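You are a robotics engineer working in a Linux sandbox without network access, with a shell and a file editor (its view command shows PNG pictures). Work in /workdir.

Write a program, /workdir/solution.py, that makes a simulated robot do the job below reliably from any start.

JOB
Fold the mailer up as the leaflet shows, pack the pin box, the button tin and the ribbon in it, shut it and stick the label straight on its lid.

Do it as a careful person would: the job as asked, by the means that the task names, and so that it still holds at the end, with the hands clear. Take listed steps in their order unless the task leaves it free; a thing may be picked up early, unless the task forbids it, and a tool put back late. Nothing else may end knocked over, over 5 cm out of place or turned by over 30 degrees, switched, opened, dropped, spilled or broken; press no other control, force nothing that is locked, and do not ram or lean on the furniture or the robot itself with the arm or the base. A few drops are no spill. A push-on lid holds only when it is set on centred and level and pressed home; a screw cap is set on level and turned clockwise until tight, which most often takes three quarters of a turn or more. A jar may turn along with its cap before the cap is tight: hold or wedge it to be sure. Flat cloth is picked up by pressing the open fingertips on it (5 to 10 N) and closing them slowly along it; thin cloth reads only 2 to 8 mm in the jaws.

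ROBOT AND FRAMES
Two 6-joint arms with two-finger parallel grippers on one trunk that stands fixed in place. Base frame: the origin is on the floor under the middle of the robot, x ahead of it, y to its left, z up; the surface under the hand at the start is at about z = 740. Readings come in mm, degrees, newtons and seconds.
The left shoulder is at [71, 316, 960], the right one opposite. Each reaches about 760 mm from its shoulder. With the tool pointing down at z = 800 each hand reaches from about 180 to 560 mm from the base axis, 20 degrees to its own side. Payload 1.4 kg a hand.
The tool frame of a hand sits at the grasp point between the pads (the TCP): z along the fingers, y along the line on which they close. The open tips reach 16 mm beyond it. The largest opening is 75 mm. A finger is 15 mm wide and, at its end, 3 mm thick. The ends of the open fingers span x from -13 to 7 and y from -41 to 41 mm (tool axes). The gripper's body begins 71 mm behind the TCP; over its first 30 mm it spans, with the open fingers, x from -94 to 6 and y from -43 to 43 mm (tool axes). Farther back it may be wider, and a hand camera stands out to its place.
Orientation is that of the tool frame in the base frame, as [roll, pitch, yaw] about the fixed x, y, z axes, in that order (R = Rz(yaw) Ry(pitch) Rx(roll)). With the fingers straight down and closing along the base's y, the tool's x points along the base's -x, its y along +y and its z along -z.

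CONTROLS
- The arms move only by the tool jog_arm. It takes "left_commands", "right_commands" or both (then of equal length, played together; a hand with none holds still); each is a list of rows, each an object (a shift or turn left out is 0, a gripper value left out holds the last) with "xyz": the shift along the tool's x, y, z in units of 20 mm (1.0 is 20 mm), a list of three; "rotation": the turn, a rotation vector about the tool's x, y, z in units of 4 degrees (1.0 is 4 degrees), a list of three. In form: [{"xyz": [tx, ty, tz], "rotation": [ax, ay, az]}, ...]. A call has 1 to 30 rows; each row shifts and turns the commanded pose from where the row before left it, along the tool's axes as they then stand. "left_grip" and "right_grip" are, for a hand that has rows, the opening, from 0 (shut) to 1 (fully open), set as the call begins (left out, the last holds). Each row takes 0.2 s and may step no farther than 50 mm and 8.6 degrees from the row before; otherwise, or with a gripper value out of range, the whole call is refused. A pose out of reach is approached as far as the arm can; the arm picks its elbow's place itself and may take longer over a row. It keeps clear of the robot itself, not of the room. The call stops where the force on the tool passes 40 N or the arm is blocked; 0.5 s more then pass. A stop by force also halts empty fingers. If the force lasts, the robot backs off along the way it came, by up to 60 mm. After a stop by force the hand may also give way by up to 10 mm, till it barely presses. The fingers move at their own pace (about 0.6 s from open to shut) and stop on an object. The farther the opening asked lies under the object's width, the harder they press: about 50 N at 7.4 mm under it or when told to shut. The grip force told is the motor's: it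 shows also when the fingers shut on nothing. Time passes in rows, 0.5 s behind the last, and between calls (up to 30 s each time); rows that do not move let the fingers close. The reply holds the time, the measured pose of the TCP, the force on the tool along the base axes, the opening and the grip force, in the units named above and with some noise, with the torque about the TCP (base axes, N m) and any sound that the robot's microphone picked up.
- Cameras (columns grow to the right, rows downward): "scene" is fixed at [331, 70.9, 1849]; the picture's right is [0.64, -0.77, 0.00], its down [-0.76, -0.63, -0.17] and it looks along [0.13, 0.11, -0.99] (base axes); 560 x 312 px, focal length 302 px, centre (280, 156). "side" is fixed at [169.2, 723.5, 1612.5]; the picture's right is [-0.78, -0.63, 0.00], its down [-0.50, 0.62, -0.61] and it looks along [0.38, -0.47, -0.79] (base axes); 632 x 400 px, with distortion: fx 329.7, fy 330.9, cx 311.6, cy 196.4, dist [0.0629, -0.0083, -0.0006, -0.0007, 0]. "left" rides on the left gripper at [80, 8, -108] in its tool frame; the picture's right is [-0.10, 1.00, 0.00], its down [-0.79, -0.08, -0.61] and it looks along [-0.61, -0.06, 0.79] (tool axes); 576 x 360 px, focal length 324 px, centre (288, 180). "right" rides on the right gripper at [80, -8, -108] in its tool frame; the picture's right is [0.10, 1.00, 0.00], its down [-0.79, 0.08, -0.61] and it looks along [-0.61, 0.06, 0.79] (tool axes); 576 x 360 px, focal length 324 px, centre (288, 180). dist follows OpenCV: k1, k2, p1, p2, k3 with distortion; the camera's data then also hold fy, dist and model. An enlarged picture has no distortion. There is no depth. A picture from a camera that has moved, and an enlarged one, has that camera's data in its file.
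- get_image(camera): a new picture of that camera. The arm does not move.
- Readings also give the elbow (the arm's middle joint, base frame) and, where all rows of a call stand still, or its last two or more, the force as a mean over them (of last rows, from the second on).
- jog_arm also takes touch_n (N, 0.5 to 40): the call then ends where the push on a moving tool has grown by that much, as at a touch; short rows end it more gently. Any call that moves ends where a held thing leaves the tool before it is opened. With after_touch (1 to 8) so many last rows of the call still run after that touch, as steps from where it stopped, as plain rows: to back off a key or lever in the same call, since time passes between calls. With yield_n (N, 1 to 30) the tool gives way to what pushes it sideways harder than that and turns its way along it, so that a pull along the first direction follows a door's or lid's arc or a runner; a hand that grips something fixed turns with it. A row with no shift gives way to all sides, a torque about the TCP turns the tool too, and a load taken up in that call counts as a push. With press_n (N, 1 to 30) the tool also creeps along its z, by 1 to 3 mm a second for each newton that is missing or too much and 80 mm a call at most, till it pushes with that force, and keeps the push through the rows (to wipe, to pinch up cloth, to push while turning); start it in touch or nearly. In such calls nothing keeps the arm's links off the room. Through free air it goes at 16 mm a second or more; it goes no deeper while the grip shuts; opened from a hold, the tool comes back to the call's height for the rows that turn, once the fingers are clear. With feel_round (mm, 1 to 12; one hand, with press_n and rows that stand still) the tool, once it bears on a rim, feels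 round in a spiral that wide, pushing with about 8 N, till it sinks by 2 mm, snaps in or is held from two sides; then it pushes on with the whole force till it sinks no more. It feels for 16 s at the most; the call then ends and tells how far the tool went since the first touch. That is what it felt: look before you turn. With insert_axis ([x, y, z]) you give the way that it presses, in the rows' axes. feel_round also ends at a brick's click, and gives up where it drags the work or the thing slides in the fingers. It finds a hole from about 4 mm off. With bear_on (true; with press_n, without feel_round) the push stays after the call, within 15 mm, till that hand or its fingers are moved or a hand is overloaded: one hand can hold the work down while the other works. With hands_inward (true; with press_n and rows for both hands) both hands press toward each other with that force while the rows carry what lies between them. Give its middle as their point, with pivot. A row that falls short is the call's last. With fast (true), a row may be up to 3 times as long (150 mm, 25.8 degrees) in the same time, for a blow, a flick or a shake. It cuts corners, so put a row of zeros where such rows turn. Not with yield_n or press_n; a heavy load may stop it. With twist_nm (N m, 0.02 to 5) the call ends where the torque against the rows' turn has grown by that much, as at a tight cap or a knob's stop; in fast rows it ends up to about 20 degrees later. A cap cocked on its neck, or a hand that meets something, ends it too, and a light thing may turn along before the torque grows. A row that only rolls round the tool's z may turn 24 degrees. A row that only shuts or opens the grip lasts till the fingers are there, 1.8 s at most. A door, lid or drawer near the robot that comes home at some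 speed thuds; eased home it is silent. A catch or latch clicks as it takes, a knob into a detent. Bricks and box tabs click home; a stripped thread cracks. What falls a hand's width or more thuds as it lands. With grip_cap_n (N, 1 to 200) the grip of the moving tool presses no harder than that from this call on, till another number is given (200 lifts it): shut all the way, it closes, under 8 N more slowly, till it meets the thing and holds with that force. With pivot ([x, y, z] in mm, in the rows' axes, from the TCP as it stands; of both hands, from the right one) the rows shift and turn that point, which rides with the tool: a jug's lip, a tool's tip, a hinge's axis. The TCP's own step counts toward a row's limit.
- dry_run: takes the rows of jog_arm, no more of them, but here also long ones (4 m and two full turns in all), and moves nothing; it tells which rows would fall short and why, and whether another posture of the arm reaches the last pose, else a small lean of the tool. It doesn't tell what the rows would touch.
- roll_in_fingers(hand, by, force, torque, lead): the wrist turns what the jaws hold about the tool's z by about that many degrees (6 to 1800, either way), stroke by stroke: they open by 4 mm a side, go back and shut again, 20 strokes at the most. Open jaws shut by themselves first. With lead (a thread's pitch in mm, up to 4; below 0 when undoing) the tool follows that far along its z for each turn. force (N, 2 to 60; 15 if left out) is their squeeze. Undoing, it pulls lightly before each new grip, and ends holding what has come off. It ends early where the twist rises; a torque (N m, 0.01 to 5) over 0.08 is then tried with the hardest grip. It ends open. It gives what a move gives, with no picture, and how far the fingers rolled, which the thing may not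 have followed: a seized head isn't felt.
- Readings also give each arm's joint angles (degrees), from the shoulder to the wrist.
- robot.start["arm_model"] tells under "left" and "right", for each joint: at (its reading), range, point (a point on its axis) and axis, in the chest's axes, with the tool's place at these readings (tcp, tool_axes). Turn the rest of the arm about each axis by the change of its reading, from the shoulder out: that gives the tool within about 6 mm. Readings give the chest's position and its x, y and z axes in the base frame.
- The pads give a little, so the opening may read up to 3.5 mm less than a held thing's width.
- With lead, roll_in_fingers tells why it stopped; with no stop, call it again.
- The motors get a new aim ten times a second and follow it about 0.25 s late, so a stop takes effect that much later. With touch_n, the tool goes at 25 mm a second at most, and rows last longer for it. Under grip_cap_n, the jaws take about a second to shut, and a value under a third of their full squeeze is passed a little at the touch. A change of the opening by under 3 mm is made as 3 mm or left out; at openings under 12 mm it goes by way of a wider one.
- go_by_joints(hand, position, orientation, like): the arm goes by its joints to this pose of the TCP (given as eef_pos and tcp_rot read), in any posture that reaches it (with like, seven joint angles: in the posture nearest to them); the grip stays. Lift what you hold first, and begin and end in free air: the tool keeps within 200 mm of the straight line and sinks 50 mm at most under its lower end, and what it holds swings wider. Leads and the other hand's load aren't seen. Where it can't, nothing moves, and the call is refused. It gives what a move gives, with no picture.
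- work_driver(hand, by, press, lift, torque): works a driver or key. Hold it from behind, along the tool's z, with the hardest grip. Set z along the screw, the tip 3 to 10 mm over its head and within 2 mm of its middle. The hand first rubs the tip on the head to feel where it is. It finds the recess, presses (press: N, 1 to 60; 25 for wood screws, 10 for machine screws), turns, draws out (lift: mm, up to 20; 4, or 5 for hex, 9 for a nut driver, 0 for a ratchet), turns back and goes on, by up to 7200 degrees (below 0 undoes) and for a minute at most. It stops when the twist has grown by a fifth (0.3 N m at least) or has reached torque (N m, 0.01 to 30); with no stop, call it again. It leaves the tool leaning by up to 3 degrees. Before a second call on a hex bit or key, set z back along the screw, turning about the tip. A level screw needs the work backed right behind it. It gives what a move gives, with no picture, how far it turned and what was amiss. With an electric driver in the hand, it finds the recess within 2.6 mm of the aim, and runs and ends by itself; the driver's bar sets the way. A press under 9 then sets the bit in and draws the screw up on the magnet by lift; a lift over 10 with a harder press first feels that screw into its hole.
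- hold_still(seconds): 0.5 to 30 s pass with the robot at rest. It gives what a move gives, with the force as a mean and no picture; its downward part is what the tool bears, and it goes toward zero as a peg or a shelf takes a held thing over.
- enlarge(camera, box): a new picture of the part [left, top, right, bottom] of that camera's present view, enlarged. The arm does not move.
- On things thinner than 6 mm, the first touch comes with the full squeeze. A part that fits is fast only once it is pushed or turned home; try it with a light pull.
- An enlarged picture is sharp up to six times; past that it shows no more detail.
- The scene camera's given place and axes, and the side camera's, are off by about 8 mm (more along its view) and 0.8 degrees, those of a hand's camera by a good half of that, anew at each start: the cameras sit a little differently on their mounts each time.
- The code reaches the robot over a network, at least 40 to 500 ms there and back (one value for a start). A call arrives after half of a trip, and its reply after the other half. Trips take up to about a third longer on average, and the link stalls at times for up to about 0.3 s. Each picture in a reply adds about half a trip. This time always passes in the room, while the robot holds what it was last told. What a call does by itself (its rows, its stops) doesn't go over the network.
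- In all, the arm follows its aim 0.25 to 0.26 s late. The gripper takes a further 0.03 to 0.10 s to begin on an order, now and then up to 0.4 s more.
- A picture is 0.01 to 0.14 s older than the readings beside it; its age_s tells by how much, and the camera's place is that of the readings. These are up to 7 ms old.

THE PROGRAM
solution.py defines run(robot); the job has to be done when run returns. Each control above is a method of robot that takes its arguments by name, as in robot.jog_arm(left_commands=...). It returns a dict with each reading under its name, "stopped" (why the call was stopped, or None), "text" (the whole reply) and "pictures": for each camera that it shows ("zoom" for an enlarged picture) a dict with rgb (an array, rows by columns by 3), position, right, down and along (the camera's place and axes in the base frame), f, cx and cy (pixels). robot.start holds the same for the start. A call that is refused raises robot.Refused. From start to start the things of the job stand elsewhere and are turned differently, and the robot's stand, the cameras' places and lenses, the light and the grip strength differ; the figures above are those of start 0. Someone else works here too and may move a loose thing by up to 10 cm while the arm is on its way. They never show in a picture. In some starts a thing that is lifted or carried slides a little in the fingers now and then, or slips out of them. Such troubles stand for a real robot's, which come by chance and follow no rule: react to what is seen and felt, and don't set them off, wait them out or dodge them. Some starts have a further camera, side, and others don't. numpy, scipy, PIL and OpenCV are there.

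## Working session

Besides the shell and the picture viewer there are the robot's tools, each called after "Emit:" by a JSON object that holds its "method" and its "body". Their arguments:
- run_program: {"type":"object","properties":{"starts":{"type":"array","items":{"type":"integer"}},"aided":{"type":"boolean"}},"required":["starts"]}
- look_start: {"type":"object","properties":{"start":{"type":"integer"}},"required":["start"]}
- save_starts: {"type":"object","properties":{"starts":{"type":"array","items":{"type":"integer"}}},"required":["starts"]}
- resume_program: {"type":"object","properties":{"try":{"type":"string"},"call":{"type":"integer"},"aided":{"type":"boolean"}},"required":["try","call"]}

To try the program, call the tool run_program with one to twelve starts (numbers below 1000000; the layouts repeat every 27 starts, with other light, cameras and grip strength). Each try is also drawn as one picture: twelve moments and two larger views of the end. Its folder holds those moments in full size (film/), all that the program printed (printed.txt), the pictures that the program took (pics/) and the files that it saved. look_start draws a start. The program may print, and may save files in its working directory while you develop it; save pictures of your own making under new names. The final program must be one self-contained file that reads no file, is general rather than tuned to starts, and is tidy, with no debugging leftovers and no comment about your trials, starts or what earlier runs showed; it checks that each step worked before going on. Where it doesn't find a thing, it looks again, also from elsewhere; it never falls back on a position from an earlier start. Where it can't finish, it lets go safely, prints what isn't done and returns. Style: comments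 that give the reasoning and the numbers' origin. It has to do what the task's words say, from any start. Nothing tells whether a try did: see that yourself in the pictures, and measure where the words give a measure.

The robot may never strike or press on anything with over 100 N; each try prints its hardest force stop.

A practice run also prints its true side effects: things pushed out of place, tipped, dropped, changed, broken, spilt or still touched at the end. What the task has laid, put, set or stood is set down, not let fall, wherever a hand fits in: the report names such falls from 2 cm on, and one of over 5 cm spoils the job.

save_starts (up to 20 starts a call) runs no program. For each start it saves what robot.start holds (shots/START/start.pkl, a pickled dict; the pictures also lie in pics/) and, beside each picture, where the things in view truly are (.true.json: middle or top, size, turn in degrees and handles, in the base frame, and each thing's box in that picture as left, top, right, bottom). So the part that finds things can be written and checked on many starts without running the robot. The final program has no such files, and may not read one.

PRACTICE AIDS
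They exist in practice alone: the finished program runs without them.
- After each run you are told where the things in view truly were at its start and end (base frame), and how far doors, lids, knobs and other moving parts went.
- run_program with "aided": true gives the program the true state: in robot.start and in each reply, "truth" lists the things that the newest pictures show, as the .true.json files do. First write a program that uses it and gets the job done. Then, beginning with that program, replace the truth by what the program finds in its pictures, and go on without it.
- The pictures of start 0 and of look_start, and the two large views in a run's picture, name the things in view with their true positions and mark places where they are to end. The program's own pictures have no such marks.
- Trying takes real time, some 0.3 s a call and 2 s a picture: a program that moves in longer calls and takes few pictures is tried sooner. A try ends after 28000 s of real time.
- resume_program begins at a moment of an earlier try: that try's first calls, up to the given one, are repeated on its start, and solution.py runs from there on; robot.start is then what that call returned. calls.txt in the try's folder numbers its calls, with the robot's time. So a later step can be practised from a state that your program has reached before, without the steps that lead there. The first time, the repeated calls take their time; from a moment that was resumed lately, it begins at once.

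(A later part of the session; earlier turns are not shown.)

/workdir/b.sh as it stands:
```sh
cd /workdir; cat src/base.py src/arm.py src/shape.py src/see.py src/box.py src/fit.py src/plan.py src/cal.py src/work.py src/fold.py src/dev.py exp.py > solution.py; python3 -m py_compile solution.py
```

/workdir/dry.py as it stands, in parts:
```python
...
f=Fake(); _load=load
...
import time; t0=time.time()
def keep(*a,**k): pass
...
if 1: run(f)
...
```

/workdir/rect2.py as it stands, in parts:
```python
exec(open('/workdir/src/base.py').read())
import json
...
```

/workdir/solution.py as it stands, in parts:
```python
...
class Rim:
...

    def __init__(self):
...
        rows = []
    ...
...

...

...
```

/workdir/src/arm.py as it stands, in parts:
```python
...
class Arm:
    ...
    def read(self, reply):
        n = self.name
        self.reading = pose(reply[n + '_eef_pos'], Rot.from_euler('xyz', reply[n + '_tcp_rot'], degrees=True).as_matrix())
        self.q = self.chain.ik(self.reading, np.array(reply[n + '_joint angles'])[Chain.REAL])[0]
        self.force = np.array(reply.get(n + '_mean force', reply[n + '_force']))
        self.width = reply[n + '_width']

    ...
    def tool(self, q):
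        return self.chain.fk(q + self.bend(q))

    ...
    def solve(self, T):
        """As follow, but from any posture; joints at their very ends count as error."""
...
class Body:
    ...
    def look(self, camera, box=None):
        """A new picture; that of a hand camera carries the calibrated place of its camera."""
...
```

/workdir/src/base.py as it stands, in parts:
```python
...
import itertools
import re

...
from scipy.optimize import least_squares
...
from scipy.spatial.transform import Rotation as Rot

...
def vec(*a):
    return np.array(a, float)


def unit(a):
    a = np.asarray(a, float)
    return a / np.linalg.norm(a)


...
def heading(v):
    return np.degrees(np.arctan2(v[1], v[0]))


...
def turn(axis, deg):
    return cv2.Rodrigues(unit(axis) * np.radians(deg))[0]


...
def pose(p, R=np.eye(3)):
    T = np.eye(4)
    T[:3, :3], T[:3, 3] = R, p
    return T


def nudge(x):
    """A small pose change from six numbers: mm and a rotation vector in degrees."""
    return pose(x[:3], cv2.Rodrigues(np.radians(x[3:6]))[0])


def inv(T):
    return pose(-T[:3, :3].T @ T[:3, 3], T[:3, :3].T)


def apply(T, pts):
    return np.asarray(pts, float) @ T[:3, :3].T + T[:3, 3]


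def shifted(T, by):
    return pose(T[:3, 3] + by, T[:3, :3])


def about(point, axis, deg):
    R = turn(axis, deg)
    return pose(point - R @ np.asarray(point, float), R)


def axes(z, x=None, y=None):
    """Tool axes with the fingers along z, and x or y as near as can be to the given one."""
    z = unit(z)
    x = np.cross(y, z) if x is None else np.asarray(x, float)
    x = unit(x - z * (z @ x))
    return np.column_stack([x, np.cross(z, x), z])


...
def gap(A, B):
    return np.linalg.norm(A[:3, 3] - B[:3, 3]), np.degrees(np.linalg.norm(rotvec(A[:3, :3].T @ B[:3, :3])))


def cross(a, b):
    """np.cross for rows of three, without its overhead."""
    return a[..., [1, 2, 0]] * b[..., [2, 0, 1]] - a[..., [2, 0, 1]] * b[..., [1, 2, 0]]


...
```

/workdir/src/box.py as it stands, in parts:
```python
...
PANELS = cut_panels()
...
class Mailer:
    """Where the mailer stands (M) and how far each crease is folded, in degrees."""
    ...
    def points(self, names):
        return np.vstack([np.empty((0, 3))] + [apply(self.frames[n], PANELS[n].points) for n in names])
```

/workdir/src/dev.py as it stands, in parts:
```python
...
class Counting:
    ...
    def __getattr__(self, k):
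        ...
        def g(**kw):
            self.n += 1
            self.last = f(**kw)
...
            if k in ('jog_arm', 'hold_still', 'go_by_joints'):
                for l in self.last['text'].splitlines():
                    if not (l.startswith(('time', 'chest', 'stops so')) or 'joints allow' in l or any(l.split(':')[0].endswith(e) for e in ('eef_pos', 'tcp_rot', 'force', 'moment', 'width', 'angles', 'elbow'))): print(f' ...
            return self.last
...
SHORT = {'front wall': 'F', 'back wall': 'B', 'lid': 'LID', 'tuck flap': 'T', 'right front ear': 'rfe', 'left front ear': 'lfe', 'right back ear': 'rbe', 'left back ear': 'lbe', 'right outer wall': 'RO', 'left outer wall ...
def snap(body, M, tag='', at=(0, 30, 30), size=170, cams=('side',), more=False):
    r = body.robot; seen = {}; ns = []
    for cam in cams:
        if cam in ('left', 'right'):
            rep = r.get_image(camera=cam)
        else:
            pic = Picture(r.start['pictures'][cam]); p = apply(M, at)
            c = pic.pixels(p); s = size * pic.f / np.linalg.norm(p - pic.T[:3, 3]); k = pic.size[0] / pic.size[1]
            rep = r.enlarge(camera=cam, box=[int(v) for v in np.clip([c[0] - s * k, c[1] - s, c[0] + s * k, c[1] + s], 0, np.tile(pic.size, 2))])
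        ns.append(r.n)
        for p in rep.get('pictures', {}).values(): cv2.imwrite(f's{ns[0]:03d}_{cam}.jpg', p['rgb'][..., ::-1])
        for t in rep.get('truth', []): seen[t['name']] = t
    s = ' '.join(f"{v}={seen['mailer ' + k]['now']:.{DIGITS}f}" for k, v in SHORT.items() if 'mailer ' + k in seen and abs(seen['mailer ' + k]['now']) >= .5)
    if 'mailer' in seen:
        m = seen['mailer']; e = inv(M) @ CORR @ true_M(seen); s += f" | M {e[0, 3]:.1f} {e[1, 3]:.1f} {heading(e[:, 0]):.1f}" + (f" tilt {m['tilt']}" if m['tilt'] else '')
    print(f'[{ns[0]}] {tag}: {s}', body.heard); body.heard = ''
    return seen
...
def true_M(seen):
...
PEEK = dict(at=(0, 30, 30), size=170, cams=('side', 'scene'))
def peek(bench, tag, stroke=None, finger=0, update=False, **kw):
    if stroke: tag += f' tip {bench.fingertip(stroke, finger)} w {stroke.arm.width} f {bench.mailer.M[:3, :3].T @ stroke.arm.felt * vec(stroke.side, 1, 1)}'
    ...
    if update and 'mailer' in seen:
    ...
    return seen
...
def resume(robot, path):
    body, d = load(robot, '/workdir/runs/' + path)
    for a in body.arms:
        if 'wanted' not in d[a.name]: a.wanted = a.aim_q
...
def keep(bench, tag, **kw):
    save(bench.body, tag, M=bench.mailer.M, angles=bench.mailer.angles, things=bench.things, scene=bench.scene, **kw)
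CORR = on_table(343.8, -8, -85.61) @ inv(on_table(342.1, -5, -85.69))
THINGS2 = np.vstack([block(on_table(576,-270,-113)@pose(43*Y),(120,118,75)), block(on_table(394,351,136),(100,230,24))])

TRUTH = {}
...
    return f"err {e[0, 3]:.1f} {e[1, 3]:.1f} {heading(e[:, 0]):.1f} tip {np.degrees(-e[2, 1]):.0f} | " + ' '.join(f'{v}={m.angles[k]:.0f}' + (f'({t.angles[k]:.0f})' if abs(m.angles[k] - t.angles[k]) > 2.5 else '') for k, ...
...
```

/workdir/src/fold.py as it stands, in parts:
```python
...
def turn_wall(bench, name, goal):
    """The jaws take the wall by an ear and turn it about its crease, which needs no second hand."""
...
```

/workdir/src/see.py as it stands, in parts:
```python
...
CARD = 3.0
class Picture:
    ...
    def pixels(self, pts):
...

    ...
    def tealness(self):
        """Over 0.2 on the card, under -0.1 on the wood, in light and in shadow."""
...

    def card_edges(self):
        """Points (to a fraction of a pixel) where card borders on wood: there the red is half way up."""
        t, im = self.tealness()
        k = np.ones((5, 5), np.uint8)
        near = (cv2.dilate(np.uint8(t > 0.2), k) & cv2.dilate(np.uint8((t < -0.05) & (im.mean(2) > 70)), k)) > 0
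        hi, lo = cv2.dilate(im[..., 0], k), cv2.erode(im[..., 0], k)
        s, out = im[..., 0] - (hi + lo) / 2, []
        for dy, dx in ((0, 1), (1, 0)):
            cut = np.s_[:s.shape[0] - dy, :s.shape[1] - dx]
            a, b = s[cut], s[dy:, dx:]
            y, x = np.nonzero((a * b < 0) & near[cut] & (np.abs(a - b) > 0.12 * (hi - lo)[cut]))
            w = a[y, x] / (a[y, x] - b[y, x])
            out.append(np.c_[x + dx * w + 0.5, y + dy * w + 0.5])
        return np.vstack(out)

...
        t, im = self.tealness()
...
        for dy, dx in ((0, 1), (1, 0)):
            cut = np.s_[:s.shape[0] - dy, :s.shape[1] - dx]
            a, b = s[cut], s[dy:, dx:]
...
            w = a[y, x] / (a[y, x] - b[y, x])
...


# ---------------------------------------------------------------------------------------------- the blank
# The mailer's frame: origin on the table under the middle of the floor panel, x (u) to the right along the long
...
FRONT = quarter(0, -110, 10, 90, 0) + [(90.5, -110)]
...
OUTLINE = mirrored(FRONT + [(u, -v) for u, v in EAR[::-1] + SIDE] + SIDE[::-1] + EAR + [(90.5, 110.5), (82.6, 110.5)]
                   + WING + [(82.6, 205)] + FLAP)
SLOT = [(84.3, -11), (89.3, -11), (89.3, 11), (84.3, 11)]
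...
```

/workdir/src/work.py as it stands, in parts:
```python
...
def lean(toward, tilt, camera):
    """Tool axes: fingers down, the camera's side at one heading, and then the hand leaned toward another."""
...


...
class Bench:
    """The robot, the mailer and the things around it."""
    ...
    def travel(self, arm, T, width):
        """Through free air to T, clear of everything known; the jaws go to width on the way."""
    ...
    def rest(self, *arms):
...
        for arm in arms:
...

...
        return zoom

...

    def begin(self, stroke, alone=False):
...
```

Emit:
{"method": "resume_program", "body": {"try": "054_start2", "call": 184, "aided": true}}

```text
start 2: the program ran to its end; ended at 549 s after 121 calls; force stops 0; side effects: none; picture: runs/055_start2/film.png
truly, at the start (base frame, mm): mailer middle [342.0, -5.0, 741.0], turned -86.0 degrees; pin box middle [394.0, 351.0, 756.0], turned 142.0 degrees; mailer inside top [346.0, -5.0, 743.0], turned -86.0 degrees; button tin middle [448.0, 407.0, 756.0], turned 124.0 degrees; ribbon middle [339.0, 294.0, 756.0], turned 156.0 degrees; label middle [576.0, -270.0, 815.0], turned -113.0 degrees; mailer front wall middle [263.0, -11.0, 741.0], turned to 0.0 degrees (shut 90.0, open 0.0); mailer right front ear middle [273.0, -122.0, 741.0], turned to -0.0 degrees (shut 90.0, open 0.0); mailer right outer wall middle [351.0, -129.0, 741.0], turned to -0.0 degrees (shut 90.0, open 0.0); mailer left front ear middle [256.0, 100.0, 741.0], turned to -0.0 degrees (shut 90.0, open 0.0); mailer back wall middle [422.0, 1.0, 741.0], turned to -0.0 degrees (shut 90.0, open 0.0); mailer right wall top middle [354.0, -162.0, 741.0], turned to -0.0 degrees (shut 90.0, open 0.0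); mailer left outer wall middle [333.0, 119.0, 741.0], turned to -0.0 degrees (shut 90.0, open 0.0); mailer right back ear middle [428.0, -110.0, 741.0], turned to 0.0 degrees (shut 90.0, open 0.0); mailer right inner wall middle [356.0, -195.0, 741.0], turned to -0.0 degrees (shut 90.0, open 0.0); mailer left wall top middle [330.0, 153.0, 741.0], turned to -0.0 degrees (shut 90.0, open 0.0)
truly, at the end (base frame, mm): mailer middle [416.0, -50.0, 742.0], turned -89.0 degrees; pin box middle [394.0, 351.0, 756.0], turned 142.0 degrees; mailer inside top [420.0, -49.0, 743.0], turned -89.0 degrees; button tin middle [448.0, 407.0, 756.0], turned 124.0 degrees; ribbon middle [339.0, 294.0, 756.0], turned 156.0 degrees; label middle [576.0, -270.0, 815.0], turned -113.0 degrees; parts board middle [394.0, 351.0, 744.0], turned 136.0 degrees; mailer right inner wall middle [419.0, -239.0, 751.0], turned to 18.5 degrees (shut 90.0, open 0.0); mailer right front ear middle [365.0, -162.0, 770.0], turned to -3.1 degrees (shut 90.0, open 0.0); mailer right wall top middle [419.0, -207.0, 742.0], turned to -0.7 degrees (shut 90.0, open 0.0)
truly, parts that move: mailer front wall turns from 90 (shut) to 0 (open) degrees: 0 at the start, 0 to 144.9 on the way, 85.5 at the end; mailer right front ear turns from 90 (shut) to 0 (open) degrees: -0 at the start, -20.4 to 53.4 on the way, -3.1 at the end; mailer right outer wall turns from 90 (shut) to 0 (open) degrees: -0 at the start, -0.1 to 0.4 on the way, 0.1 at the end; mailer left front ear turns from 90 (shut) to 0 (open) degrees: -0 at the start, -39.3 to 25.4 on the way, -15.1 at the end; mailer back wall turns from 90 (shut) to 0 (open) degrees: -0 at the start, -0.1 to 85.5 on the way, 41.6 at the end; mailer right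 wall top turns from 90 (shut) to 0 (open) degrees: -0 at the start, -0.7 to 1.1 on the way, -0.7 at the end; mailer left outer wall turns from 90 (shut) to 0 (open) degrees: -0 at the start, -0.1 to 5.9 on the way, 0 at the end; mailer right back ear turns from 90 (shut) to 0 (open) degrees: 0 at the start, 0 to 47.5 on the way, 16.5 at the end
t wall;     unseen back wall;     unseen left front ear;     unseen right back ear;     unseen left back ear;[200] back wall: rfe=22 RI=24 | M 10.8 3.2 0.1 
  * fold the back wall left (24, 1, array([[32, 40, 48, 55, 63, 71, 79, 87], [42, 42, 42, 42, 42, 42, 49, 49]])) {'card': 6, 'table': 3}
[215] shut tip [103.2  73.1  33.4] w 2.0 f [-0.   0.1 -2. ]: B=30 lbe=41 LI=19 | M 1.9 -3.4 -1.3 
[219] held tip [99.9 33.7 42. ] w 2.0 f [-2.3  4.3 -8.2]: B=86 lbe=48 LI=19 | M 3.3 -1.9 -0.8 
     unseen front wall;     unseen back wall;     unseen left front ear;     unseen right back ear;     unseen left back ear;[224] back wall: rfe=22 RI=24 | M 5.9 0.9 -1.1 
SAVED b95 call 231
  * fold the front wall right (8, -1, array([[ 0,9, 18, 27, 36, 44], [34, 41, 41, 48, 55, 55]])) {'card': 4}
[241] shut tip [106.3 -81.7  12.6] w 2.0 f [ 0.5 -0.8 -1.1]: B=42 rfe=34 rbe=17 RI=24 rw=1 | M -5.2 -2.2 1.1 
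[245] held tip [103.3 -58.7  36.2] w 2.0 f [-0.8 -0.8 -3.9]: F=44 B=42 rfe=53 rbe=17 RI=24 rw=1 | M -4.2 -2.2 2.3 
     unseen front wall;     unseen back wall;     unseen left front ear;     unseen right back ear;     unseen left back ear;[250] front wall: rfe=29 RI=24 | M -5.0 -1.0 2.1 
  * fold the front wall left (40, 1, array([[ 34,42,51,59,67,76,84,93, 101, 109, 118, 126, 135, 143, 152], [ 24,10, 3, 3, 3, 3, 3,-4, -11, -11, -18, -25, -32, -39, -46]])) {'card': 10, 'aim': 8, 'things': 9, 'reach': 14}
[263] shut tip [108.3 -74.   31.1] w 2.0 f [-1.8  2.4 -4. ]: F=30 B=41 rfe=29 lfe=25 lbe=32 LI=19 | M 4.4 3.9 2.9 
[267] held tip [ 97.2 -19.1  36.6] w 2.0 f [ 0.6 -0.1 -9.2]: F=145 B=41 rfe=-20 lfe=-39 lbe=32 LO=1 LI=19 | M 11.5 27.0 6.4 
     unseen front wall;     unseen back wall;     unseen left front ear;     unseen right back ear;     unseen left back ear;[272] front wall: rfe=-3 RT=1 RI=24 | M 8.2 9.8 -2.1 tilt 42 
SAVED f160 call 279
  * fold the back wall right (56, -1, array([[ 55,63,72,81,90,98, 107, 116, 125, 134, 142, 151, 160], [ 17,17,17,17,17,10, 3, -11, -18, -25, -32, -46, -53]])) {'card': 9, 'aim': 7, 'reach': 4}
[288] shut tip [109.6  69.   33.8] w 0.0 f [-0.1 -0.6 -1. ]: F=86 B=41 rfe=-3 rbe=17 RT=1 RI=24 rw=1 | M -0.2 -0.6 0.2 tilt 42 
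[292] held tip [118.7   1.4   6.4] w 0.0 f [-2.4  1.1 -7.9]: F=86 B=42 LID=0 rfe=-3 rbe=16 RI=19 rw=0 | M -5.2 -21.8 -4.9 
     unseen front wall;     unseen back wall;     unseen left front ear;     unseen right back ear;     unseen left back ear;[298] back wall: rfe=-3 RT=-1 RI=18 | M -1.0 -0.8 3.1 
SAVED b160 call 305
```

```bash
cd /workdir; head -n -20 runs/055*/printed.txt | cut -c1-200
```

```text
  * fold the back wall left (0, 1, array([[-0,9, 17, 26, 34, 43, 52, 60], [28, 28, 28, 35, 42, 49, 49, 63]])) {'card': 5, 'table': 7}
[191] shut tip [107.8  84.6  13.1] w 2.0 f [-0.5  0.7 -1. ]: lbe=27 LI=19 | M 5.0 -1.0 -0.4 
[195] held tip [92.3 48.  47.4] w 2.0 f [-1.2  4.4 -7.3]: B=59 lbe=58 LI=19 | M 12.5 5.3 1.8 
```

```bash
cd /workdir
cat > src/fit.py <<'E'


# ---------------------------------------------------------------------------------------------- seeing the folded mailer

class Rim:
    """Points along the blank's cut edges, each with its panel and the direction out of the card."""
    CORNER = vec(230, 120)

    def __init__(self):
        self.names = list(PANELS)
        self.map = np.full((390, 460), 255, np.uint8)       # the panel that each square mm belongs to
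        for i, panel in enumerate(PANELS.values()):
            cv2.fillPoly(self.map, [np.int32(panel.shape[:, :2] + self.CORNER + 0.5)], i)
        rows = []
        for shape in (OUTLINE, SLOT[::-1], [(-u, v) for u, v in SLOT]):
            for a, b in zip(np.array(shape), np.roll(shape, -1, 0)):
                n = round(np.linalg.norm(b - a) / 3)
                for p in a + np.outer((np.arange(n) + 0.5) / max(n, 1), b - a):
                    out = unit(b - a)[::-1] * [1, -1]
                    depth = [cv2.pointPolygonTest(np.float32(panel.shape[:, :2]), tuple(p - out), True) for panel in PANELS.values()]
                    rows.append([*p, CARD / 2, *out, 0, np.argmax(depth)])
        rows = np.array(rows)
        self.points, self.out, self.panel = rows[:, :3], rows[:, 3:6], rows[:, 6].astype(int)
        self.carries = np.eye(len(PANELS), dtype=bool)      # [panel, crease]: does that crease move the panel?
        for i, panel in enumerate(list(PANELS.values())[1:], 1):
            self.carries[i] |= self.carries[self.names.index(panel.parent)]

    def seen(self, mailer, eye):
        """Where a teal face ends as seen from eye: points, the direction away from the teal, and their panels."""
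        frames = np.array(list(mailer.frames.values()))
        F = frames[self.panel]
        P, out = np.einsum('nij,nj->ni', F[:, :3, :3], self.points) + F[:, :3, 3], np.einsum('nij,nj->ni', F[:, :3, :3], self.out)
        facing, cut = ((eye - P) * F[:, :3, 2]).sum(1, keepdims=True), ((eye - P) * out).sum(1, keepdims=True)
        front = F[:, :3, 2] * np.where(facing > 0, 1, -1)
        away = (np.abs(facing) * out - cut * front) / np.hypot(facing, cut)
        # Where the brown cut shows, teal card behind it ends there too.
        brown = cut[:, 0] > 0.5 * np.abs(facing[:, 0])
        P, away, panel = (np.concatenate([a, b[brown]]) for a, b in ((P + front * CARD / 2, P - front * CARD / 2), (away, -away), (self.panel,) * 2))
        free = np.ones(len(P), bool)
        for i, back in enumerate(map(inv, frames)):
            p, e = apply(back, P) - CARD / 2 * Z, apply(back, eye) - CARD / 2 * Z
            behind = np.flatnonzero((p[:, 2] * np.sign(e[2]) < -2) & (panel != i))
            hit = (p[behind] + (e - p[behind]) * p[behind, 2:] / (p[behind, 2:] - e[2]))[:, :2] + self.CORNER + 0.5
            free[behind] &= self.map[tuple(np.int32(np.clip(hit, 0, (459, 389))).T[::-1])] != i
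        return P[free], away[free], panel[free]

    def fit(self, guess, doubts, pics, start=None, scales=(24, 14, 8, 4, 2, 1.2)):
        """Move the mailer, its creases and the cameras till the rim lies on the edges seen.

        doubts are the expected errors of guess: x, y, yaw, tipping about the back wall's crease, then each crease.
        Gives the mailer, the cameras' poses and how many edge points agree."""
        n = len(doubts)
        spread = np.concatenate([doubts] + [pic.doubts for pic in pics])
        x = np.zeros(len(spread))
        x[:n] = 0 if start is None else start
        for scale in np.repeat(scales, 3):
            M = shifted(guess.M @ pose(0 * Z, turn(Z, x[2])), vec(x[0], x[1], 0)) @ about(49 * Y, X, -x[3])
            mailer = Mailer(M, {name: guess.angles[name] + change for name, change in zip(self.names[1:], x[4:n])})
            hinges = [(M[:3, 3], Z), (apply(M, 49 * Y), -M[:3, 0])]
            hinges += [(apply(F, PANELS[name].hinge), F[:3, :3] @ PANELS[name].axis) for name, F in list(mailer.frames.items())[1:]]
            at, axis = map(np.array, zip(*hinges))
            A, b, agree, cameras = np.diag(spread ** -2), -x * spread ** -2, 0, []
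            for k, pic in enumerate(pics):
                own = slice(n + 6 * k, n + 6 * k + 6)
                cameras.append(pic.T @ nudge(x[own]))
                R, eye = cameras[k][:3, :3], cameras[k][:3, 3]
                P, away, panel = self.seen(mailer, eye)
                c, m = (P - eye) @ R, away @ R
                rays, normals = pic.edges
                depth, weight = c[:, 2].mean(), 6 + 2 * scale
                tree = cKDTree(np.c_[depth * c[:, :2] / c[:, 2:], weight * m[:, :2] / np.linalg.norm(m[:, :2], axis=1, keepdims=True)])
                far, i = tree.query(np.c_[depth * rays[:, :2], weight * normals])
                miss = (m[i] * (c[i] - rays * c[i, 2:])).sum(1)
                J = np.zeros((len(i), len(x)))
                J[:, :2] = away[i, :2]
                J[:, 2:n] = np.radians((cross(axis, P[i, None] - at) * away[i, None]).sum(2))
                J[:, 4:n] *= self.carries[panel[i], 1:]
                J[:, own] = -np.c_[m[i], np.radians(cross(c[i], m[i]))]
                trust = (far < 3 + 2.5 * scale) / (1 + (miss / scale) ** 2) ** 2
                # Neighbouring points share their errors, so each counts for a fraction only.
                JW = J.T * trust / (2 + 1.2 * scale) ** 2
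                A, b, agree = A + JW @ J, b - JW @ miss, agree + trust.sum()
            x += np.linalg.solve(A, b)
        return mailer, cameras, agree


RIM = Rim()
E
python3 - <<'E'
s=open('/workdir/src/base.py').read()
s=s.replace("from scipy.spatial.transform","from scipy.spatial import cKDTree\nfrom scipy.spatial.transform").replace("import itertools\n","import functools\nimport itertools\n")
open('/workdir/src/base.py','w').write(s)
s=open('/workdir/src/see.py').read()
s=s.replace('''        return np.vstack(out)


# ------''','''        return np.vstack(out)

    @functools.cached_property
    def edges(self):
        """Rays to where teal card borders on anything redder (there the red is half way up), and which way that lies."""
        t, im = self.tealness()
        k, red = np.ones((5, 5), np.uint8), im[..., 0]
        hi, lo = cv2.dilate(red, k), cv2.erode(red, k)
        near = (cv2.dilate(t, k) > 0.25) & (cv2.erode(t, k) < 0.4 * cv2.dilate(t, k)) & (hi - lo > 18)
        slope = np.dstack([ndimage.gaussian_filter(red, 1.3, order=order) for order in ((0, 1), (1, 0))])
        s, px, normals = red - (hi + lo) / 2, [], []
        for dy, dx in ((0, 1), (1, 0)):
            cut = np.s_[:s.shape[0] - dy, :s.shape[1] - dx]
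            a, b = s[cut], s[dy:, dx:]
            y, x = np.nonzero((a * b < 0) & (near & (np.abs(slope[..., dy]) > np.abs(slope[..., dx])))[cut] & (np.abs(a - b) > 0.12 * (hi - lo)[cut]))
            w = a[y, x] / (a[y, x] - b[y, x])
            px.append(np.c_[x + dx * w + 0.5, y + dy * w + 0.5])
            normals.append(slope[y, x] / np.linalg.norm(slope[y, x], axis=1, keepdims=True))
        px, normals = np.vstack(px), np.vstack(normals)
        some = np.random.default_rng(0).permutation(len(px))[:900]
        return self.rays(px[some]), normals[some]


# ------''',1)
open('/workdir/src/see.py','w').write(s)
s=open('/workdir/src/work.py').read()
s=s.replace('''        """High and to its own side, where an arm hides little of the table."""
        for arm in arms:
            T = pose(vec(200, -arm.side * 470, 1000), axes(-Z, x=-X))
            if gap(T, arm.aim)[0] > 20:
                self.travel(arm, T, 75 * arm.grip)
''','''        """High and to its own side, where an arm hides little and its camera sees the mailer between the fingers."""
        for arm in arms:
            place = vec(250, self.mailer.M[1, 3] / 2 - arm.side * 410, 1000)
            toward = heading(apply(self.mailer.M, 20 * Y) - place)
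            T = pose(place, lean(toward, 10, toward + 180 + 4 * arm.side))
            if np.dot(gap(T, arm.aim), (1, 8)) > 60 or arm.grip < 1:
                self.travel(arm, T, 75)

    def close_up(self, camera, pts, margin=30):
        """An enlarged picture of these points, with its camera's calibrated place."""
        pic, arm = Picture(self.body.robot.start['pictures'][camera]), getattr(self.body, camera, None)
        pic.T = arm.tool(arm.q) @ arm.mount if arm else self.scene
        px, pad = pic.pixels(pts), margin * pic.f / np.linalg.norm(pts.mean(0) - pic.T[:3, 3])
        half = pic.size * np.clip(((np.ptp(px, axis=0) / 2 + pad) / pic.size).max(), 1 / 12, 1 / 2)
        middle = np.clip((px.min(0) + px.max(0)) / 2, half, pic.size - half)
        zoom = self.body.look(camera, np.r_[middle - half, middle + half])
        zoom.T, zoom.doubts = pic.T, vec(2, 2, 2, 0.5, 0.5, 0.5) if arm else np.full(6, 1e-3)
        return zoom

    def survey(self, **folded):
        """Look at the mailer from above and from both sides. folded: other angles that a crease may well have."""
        self.rest(*self.body.arms)
        guess = self.mailer
        pics = [self.close_up(camera, guess.points(PANELS)) for camera in ('scene', 'left', 'right')]
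        doubts = np.r_[15, 15, 6, 3, [25 if name in folded else 6 for name in RIM.names[1:]]]
        self.mailer = RIM.fit(guess, doubts, pics)[0]
        surveyed(self, guess, folded, pics)
''')
open('/workdir/src/work.py','w').write(s)
s=open('/workdir/src/dev.py').read()
a=s.index("    if more:\n"); b=s.index("    s = ' '.join(f\"{v}=")
s=s[:a]+s[b:]
s=s.replace("            self.last = f(**kw)\n","            self.last = f(**kw)\n            for t in self.last.get('truth', []): TRUTH[t['name']] = t\n")
s+='''
TRUTH = {}
def true_mailer(guess):
    return Mailer(CORR @ true_M({k: v for k, v in TRUTH.items() if k == 'mailer'}), {**guess.angles, **{k: TRUTH['mailer ' + k]['now'] for k in SHORT if 'mailer ' + k in TRUTH}})
def compare(m, t):
    e = inv(t.M) @ m.M
    return f"err {e[0, 3]:.1f} {e[1, 3]:.1f} {heading(e[:, 0]):.1f} tip {np.degrees(-e[2, 1]):.0f} | " + ' '.join(f'{v}={m.angles[k]:.0f}' + (f'({t.angles[k]:.0f})' if abs(m.angles[k] - t.angles[k]) > 2.5 else '') for k, v in SHORT.items() if max(abs(m.angles[k]), abs(t.angles[k])) > 3)
def surveyed(bench, guess, folded, pics):
    t = true_mailer(guess) if 'mailer' in TRUTH else bench.mailer; n = bench.body.robot.n
    pickle.dump(dict(guess=(guess.M, guess.angles), true=(t.M, t.angles), folded=folded, pics=[{k: v for k, v in p.__dict__.items() if k != 'edges'} for p in pics]), open(f'v{n:04d}.pkl', 'wb'))
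    print(f'<{n}> at {bench.mailer.M[:2, 3].round()} {heading(bench.mailer.M[:, 0]):.0f}', compare(bench.mailer, t))
def place_scene(bench):
    bench.rest(*bench.body.arms); bench.scene = Picture(bench.body.robot.start['pictures']['scene']).T
    pic = bench.close_up('scene', bench.mailer.points(PANELS), 50); pic.doubts = vec(8, 8, 16, 1, 1, 1)
    _, (bench.scene,), agree = RIM.fit(bench.mailer, np.full(20, 1e-3), [pic]); print('scene', agree, (inv(pic.T) @ bench.scene)[:3, 3])
'''
s=s.replace("    return Bench(body, Mailer(d['M'], d.get('angles')), THINGS2), d","    bench = Bench(body, Mailer(d['M'], d.get('angles')), THINGS2); bench.scene = d.get('scene')\n    return bench, d").replace("things=bench.things, **kw)","things=bench.things, scene=bench.scene, **kw)")
open('/workdir/src/dev.py','w').write(s)
s=open('/workdir/dry.py').read()
s=s.replace("def keep(*a,**k): pass","def keep(*a,**k): pass\ndef place_scene(b): pass\nBench.survey=lambda s,*a,**k: s.rest(*s.body.arms)")
open('/workdir/dry.py','w').write(s)
E
sed -i 's#src/box.py#src/box.py src/fit.py#' b.sh
cat > exp.py <<'E'
def run(robot):
    bench, d = resume(robot, '054_start2/a.pkl'); L, R = arms = bench.body.arms
    PEEK.update(cams=('side',))
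    place_scene(bench); bench.survey()
    for wall, goal, enough in (('back wall', 160, 87), ('front wall', 127, 65)):
        for i in range(4):
            if bench.mailer.angles[wall] > enough: break
            turn_wall(bench, wall, goal); peek(bench, 'off'); bench.survey(**{k: () for k in PANELS if k == wall or PANELS[k].parent == wall and 'ear' in k})
            if TRUTH: bench.mailer = true_mailer(bench.mailer)
        keep(bench, wall[0])
E
sh b.sh && python3 dry.py
```

```text
  * fold the back wall left (8, 1, array([[-0,9, 18, 27, 35, 44, 53, 62], [28, 28, 28, 28, 28, 35, 49, 49]])) {'things': 14, 'table': 10, 'card': 5}
  * fold the back wall left (24, 1, array([[33, 41, 50, 58, 67, 75, 84], [40, 26, 26, 26, 26, 33, 33]])) {'things': 11, 'table': 7, 'card': 1}
  * fold the back wall right (56, -1, array([[ 58,67,75,84,92, 101, 109, 118, 126, 135, 143, 152, 160], [5,12,12,12,12, 5,-2,-9, -16, -30, -37, -44, -51]])) {'things': 6, 'reach': 11, 'card': 8, 'aim': 15}
  * fold the front wall right (16, -1, array([[ 6, 15, 23, 32, 41], [34, 34, 41, 41, 48]])) {'card': 3, 'aim': 6}
  * fold the front wall left (32, 1, array([[ 31,40,49,57,66,75,83,92, 101, 110, 118], [ 24,17,10,10,10,10,10,10, 3, -17, -31]])) {'things': 3, 'reach': 13, 'table': 14, 'card': 9, 'aim': 13}
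dry ok 12.8 s
```

```bash
cd /workdir && ls && wc -l src/*.py exp.py
```

```text
__pycache__
b.sh
dry.py
emodel.py
ex.py
exp.py
geo.py
lib.py
m1.png
m2.png
mont.py
outl.py
pics
pnp.py
rect.png
rect.py
rect2.py
runs
shots
show_true.py
solution.py
src
start0
stats.py
stiff.py
t.py
t_cal.py
t_fit.py
t_flex.py
t_hand.py
t_lay.py
tips.py
track.py
v.py
  236 src/arm.py
  159 src/base.py
   59 src/box.py
   57 src/cal.py
   98 src/dev.py
   87 src/fit.py
  262 src/fold.py
   96 src/mot0.py
   66 src/old_lift.py
   76 src/plan.py
  207 src/see.py
   59 src/shape.py
  219 src/work.py
   10 exp.py
 1691 total
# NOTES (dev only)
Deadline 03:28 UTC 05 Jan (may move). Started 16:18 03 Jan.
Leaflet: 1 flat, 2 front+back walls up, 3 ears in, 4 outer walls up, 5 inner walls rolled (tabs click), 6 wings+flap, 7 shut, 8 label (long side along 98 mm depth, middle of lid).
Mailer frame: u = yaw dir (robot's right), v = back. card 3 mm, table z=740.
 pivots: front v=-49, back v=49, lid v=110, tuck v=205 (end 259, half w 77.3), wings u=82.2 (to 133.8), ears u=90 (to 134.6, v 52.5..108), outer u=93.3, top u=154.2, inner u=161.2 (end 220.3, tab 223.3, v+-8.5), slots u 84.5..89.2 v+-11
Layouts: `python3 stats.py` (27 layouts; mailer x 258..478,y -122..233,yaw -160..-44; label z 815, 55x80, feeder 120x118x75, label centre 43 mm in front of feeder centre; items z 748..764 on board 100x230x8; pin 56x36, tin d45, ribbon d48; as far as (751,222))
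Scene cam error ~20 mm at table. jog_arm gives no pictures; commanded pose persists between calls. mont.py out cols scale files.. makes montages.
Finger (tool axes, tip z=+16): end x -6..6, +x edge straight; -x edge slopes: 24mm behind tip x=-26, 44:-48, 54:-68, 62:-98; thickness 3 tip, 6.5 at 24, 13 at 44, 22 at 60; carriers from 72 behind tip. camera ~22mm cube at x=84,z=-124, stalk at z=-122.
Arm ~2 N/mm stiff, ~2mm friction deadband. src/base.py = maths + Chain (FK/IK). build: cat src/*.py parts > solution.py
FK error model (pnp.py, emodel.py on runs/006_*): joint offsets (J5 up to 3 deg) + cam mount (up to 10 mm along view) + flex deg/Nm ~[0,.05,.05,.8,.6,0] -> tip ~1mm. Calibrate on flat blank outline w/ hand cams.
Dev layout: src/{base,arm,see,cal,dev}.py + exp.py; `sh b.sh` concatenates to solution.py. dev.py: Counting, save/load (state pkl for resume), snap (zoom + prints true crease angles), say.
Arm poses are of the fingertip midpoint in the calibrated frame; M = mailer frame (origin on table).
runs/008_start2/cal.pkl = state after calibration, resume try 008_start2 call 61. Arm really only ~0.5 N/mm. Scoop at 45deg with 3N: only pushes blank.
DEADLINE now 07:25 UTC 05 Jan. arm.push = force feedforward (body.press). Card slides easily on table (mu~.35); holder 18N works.
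Edge lift WORKS: finger inner face at 15deg from vertical, tip on table, push 4N toward hinge, then raise (friction).
Wrist roll: right hand tool x (camera side) can point +u, -v and diagonals between/around, NOT -u or +v; left mirrored. `python3 dry.py` runs solution.py on a kinematic stand-in (reach check).
```

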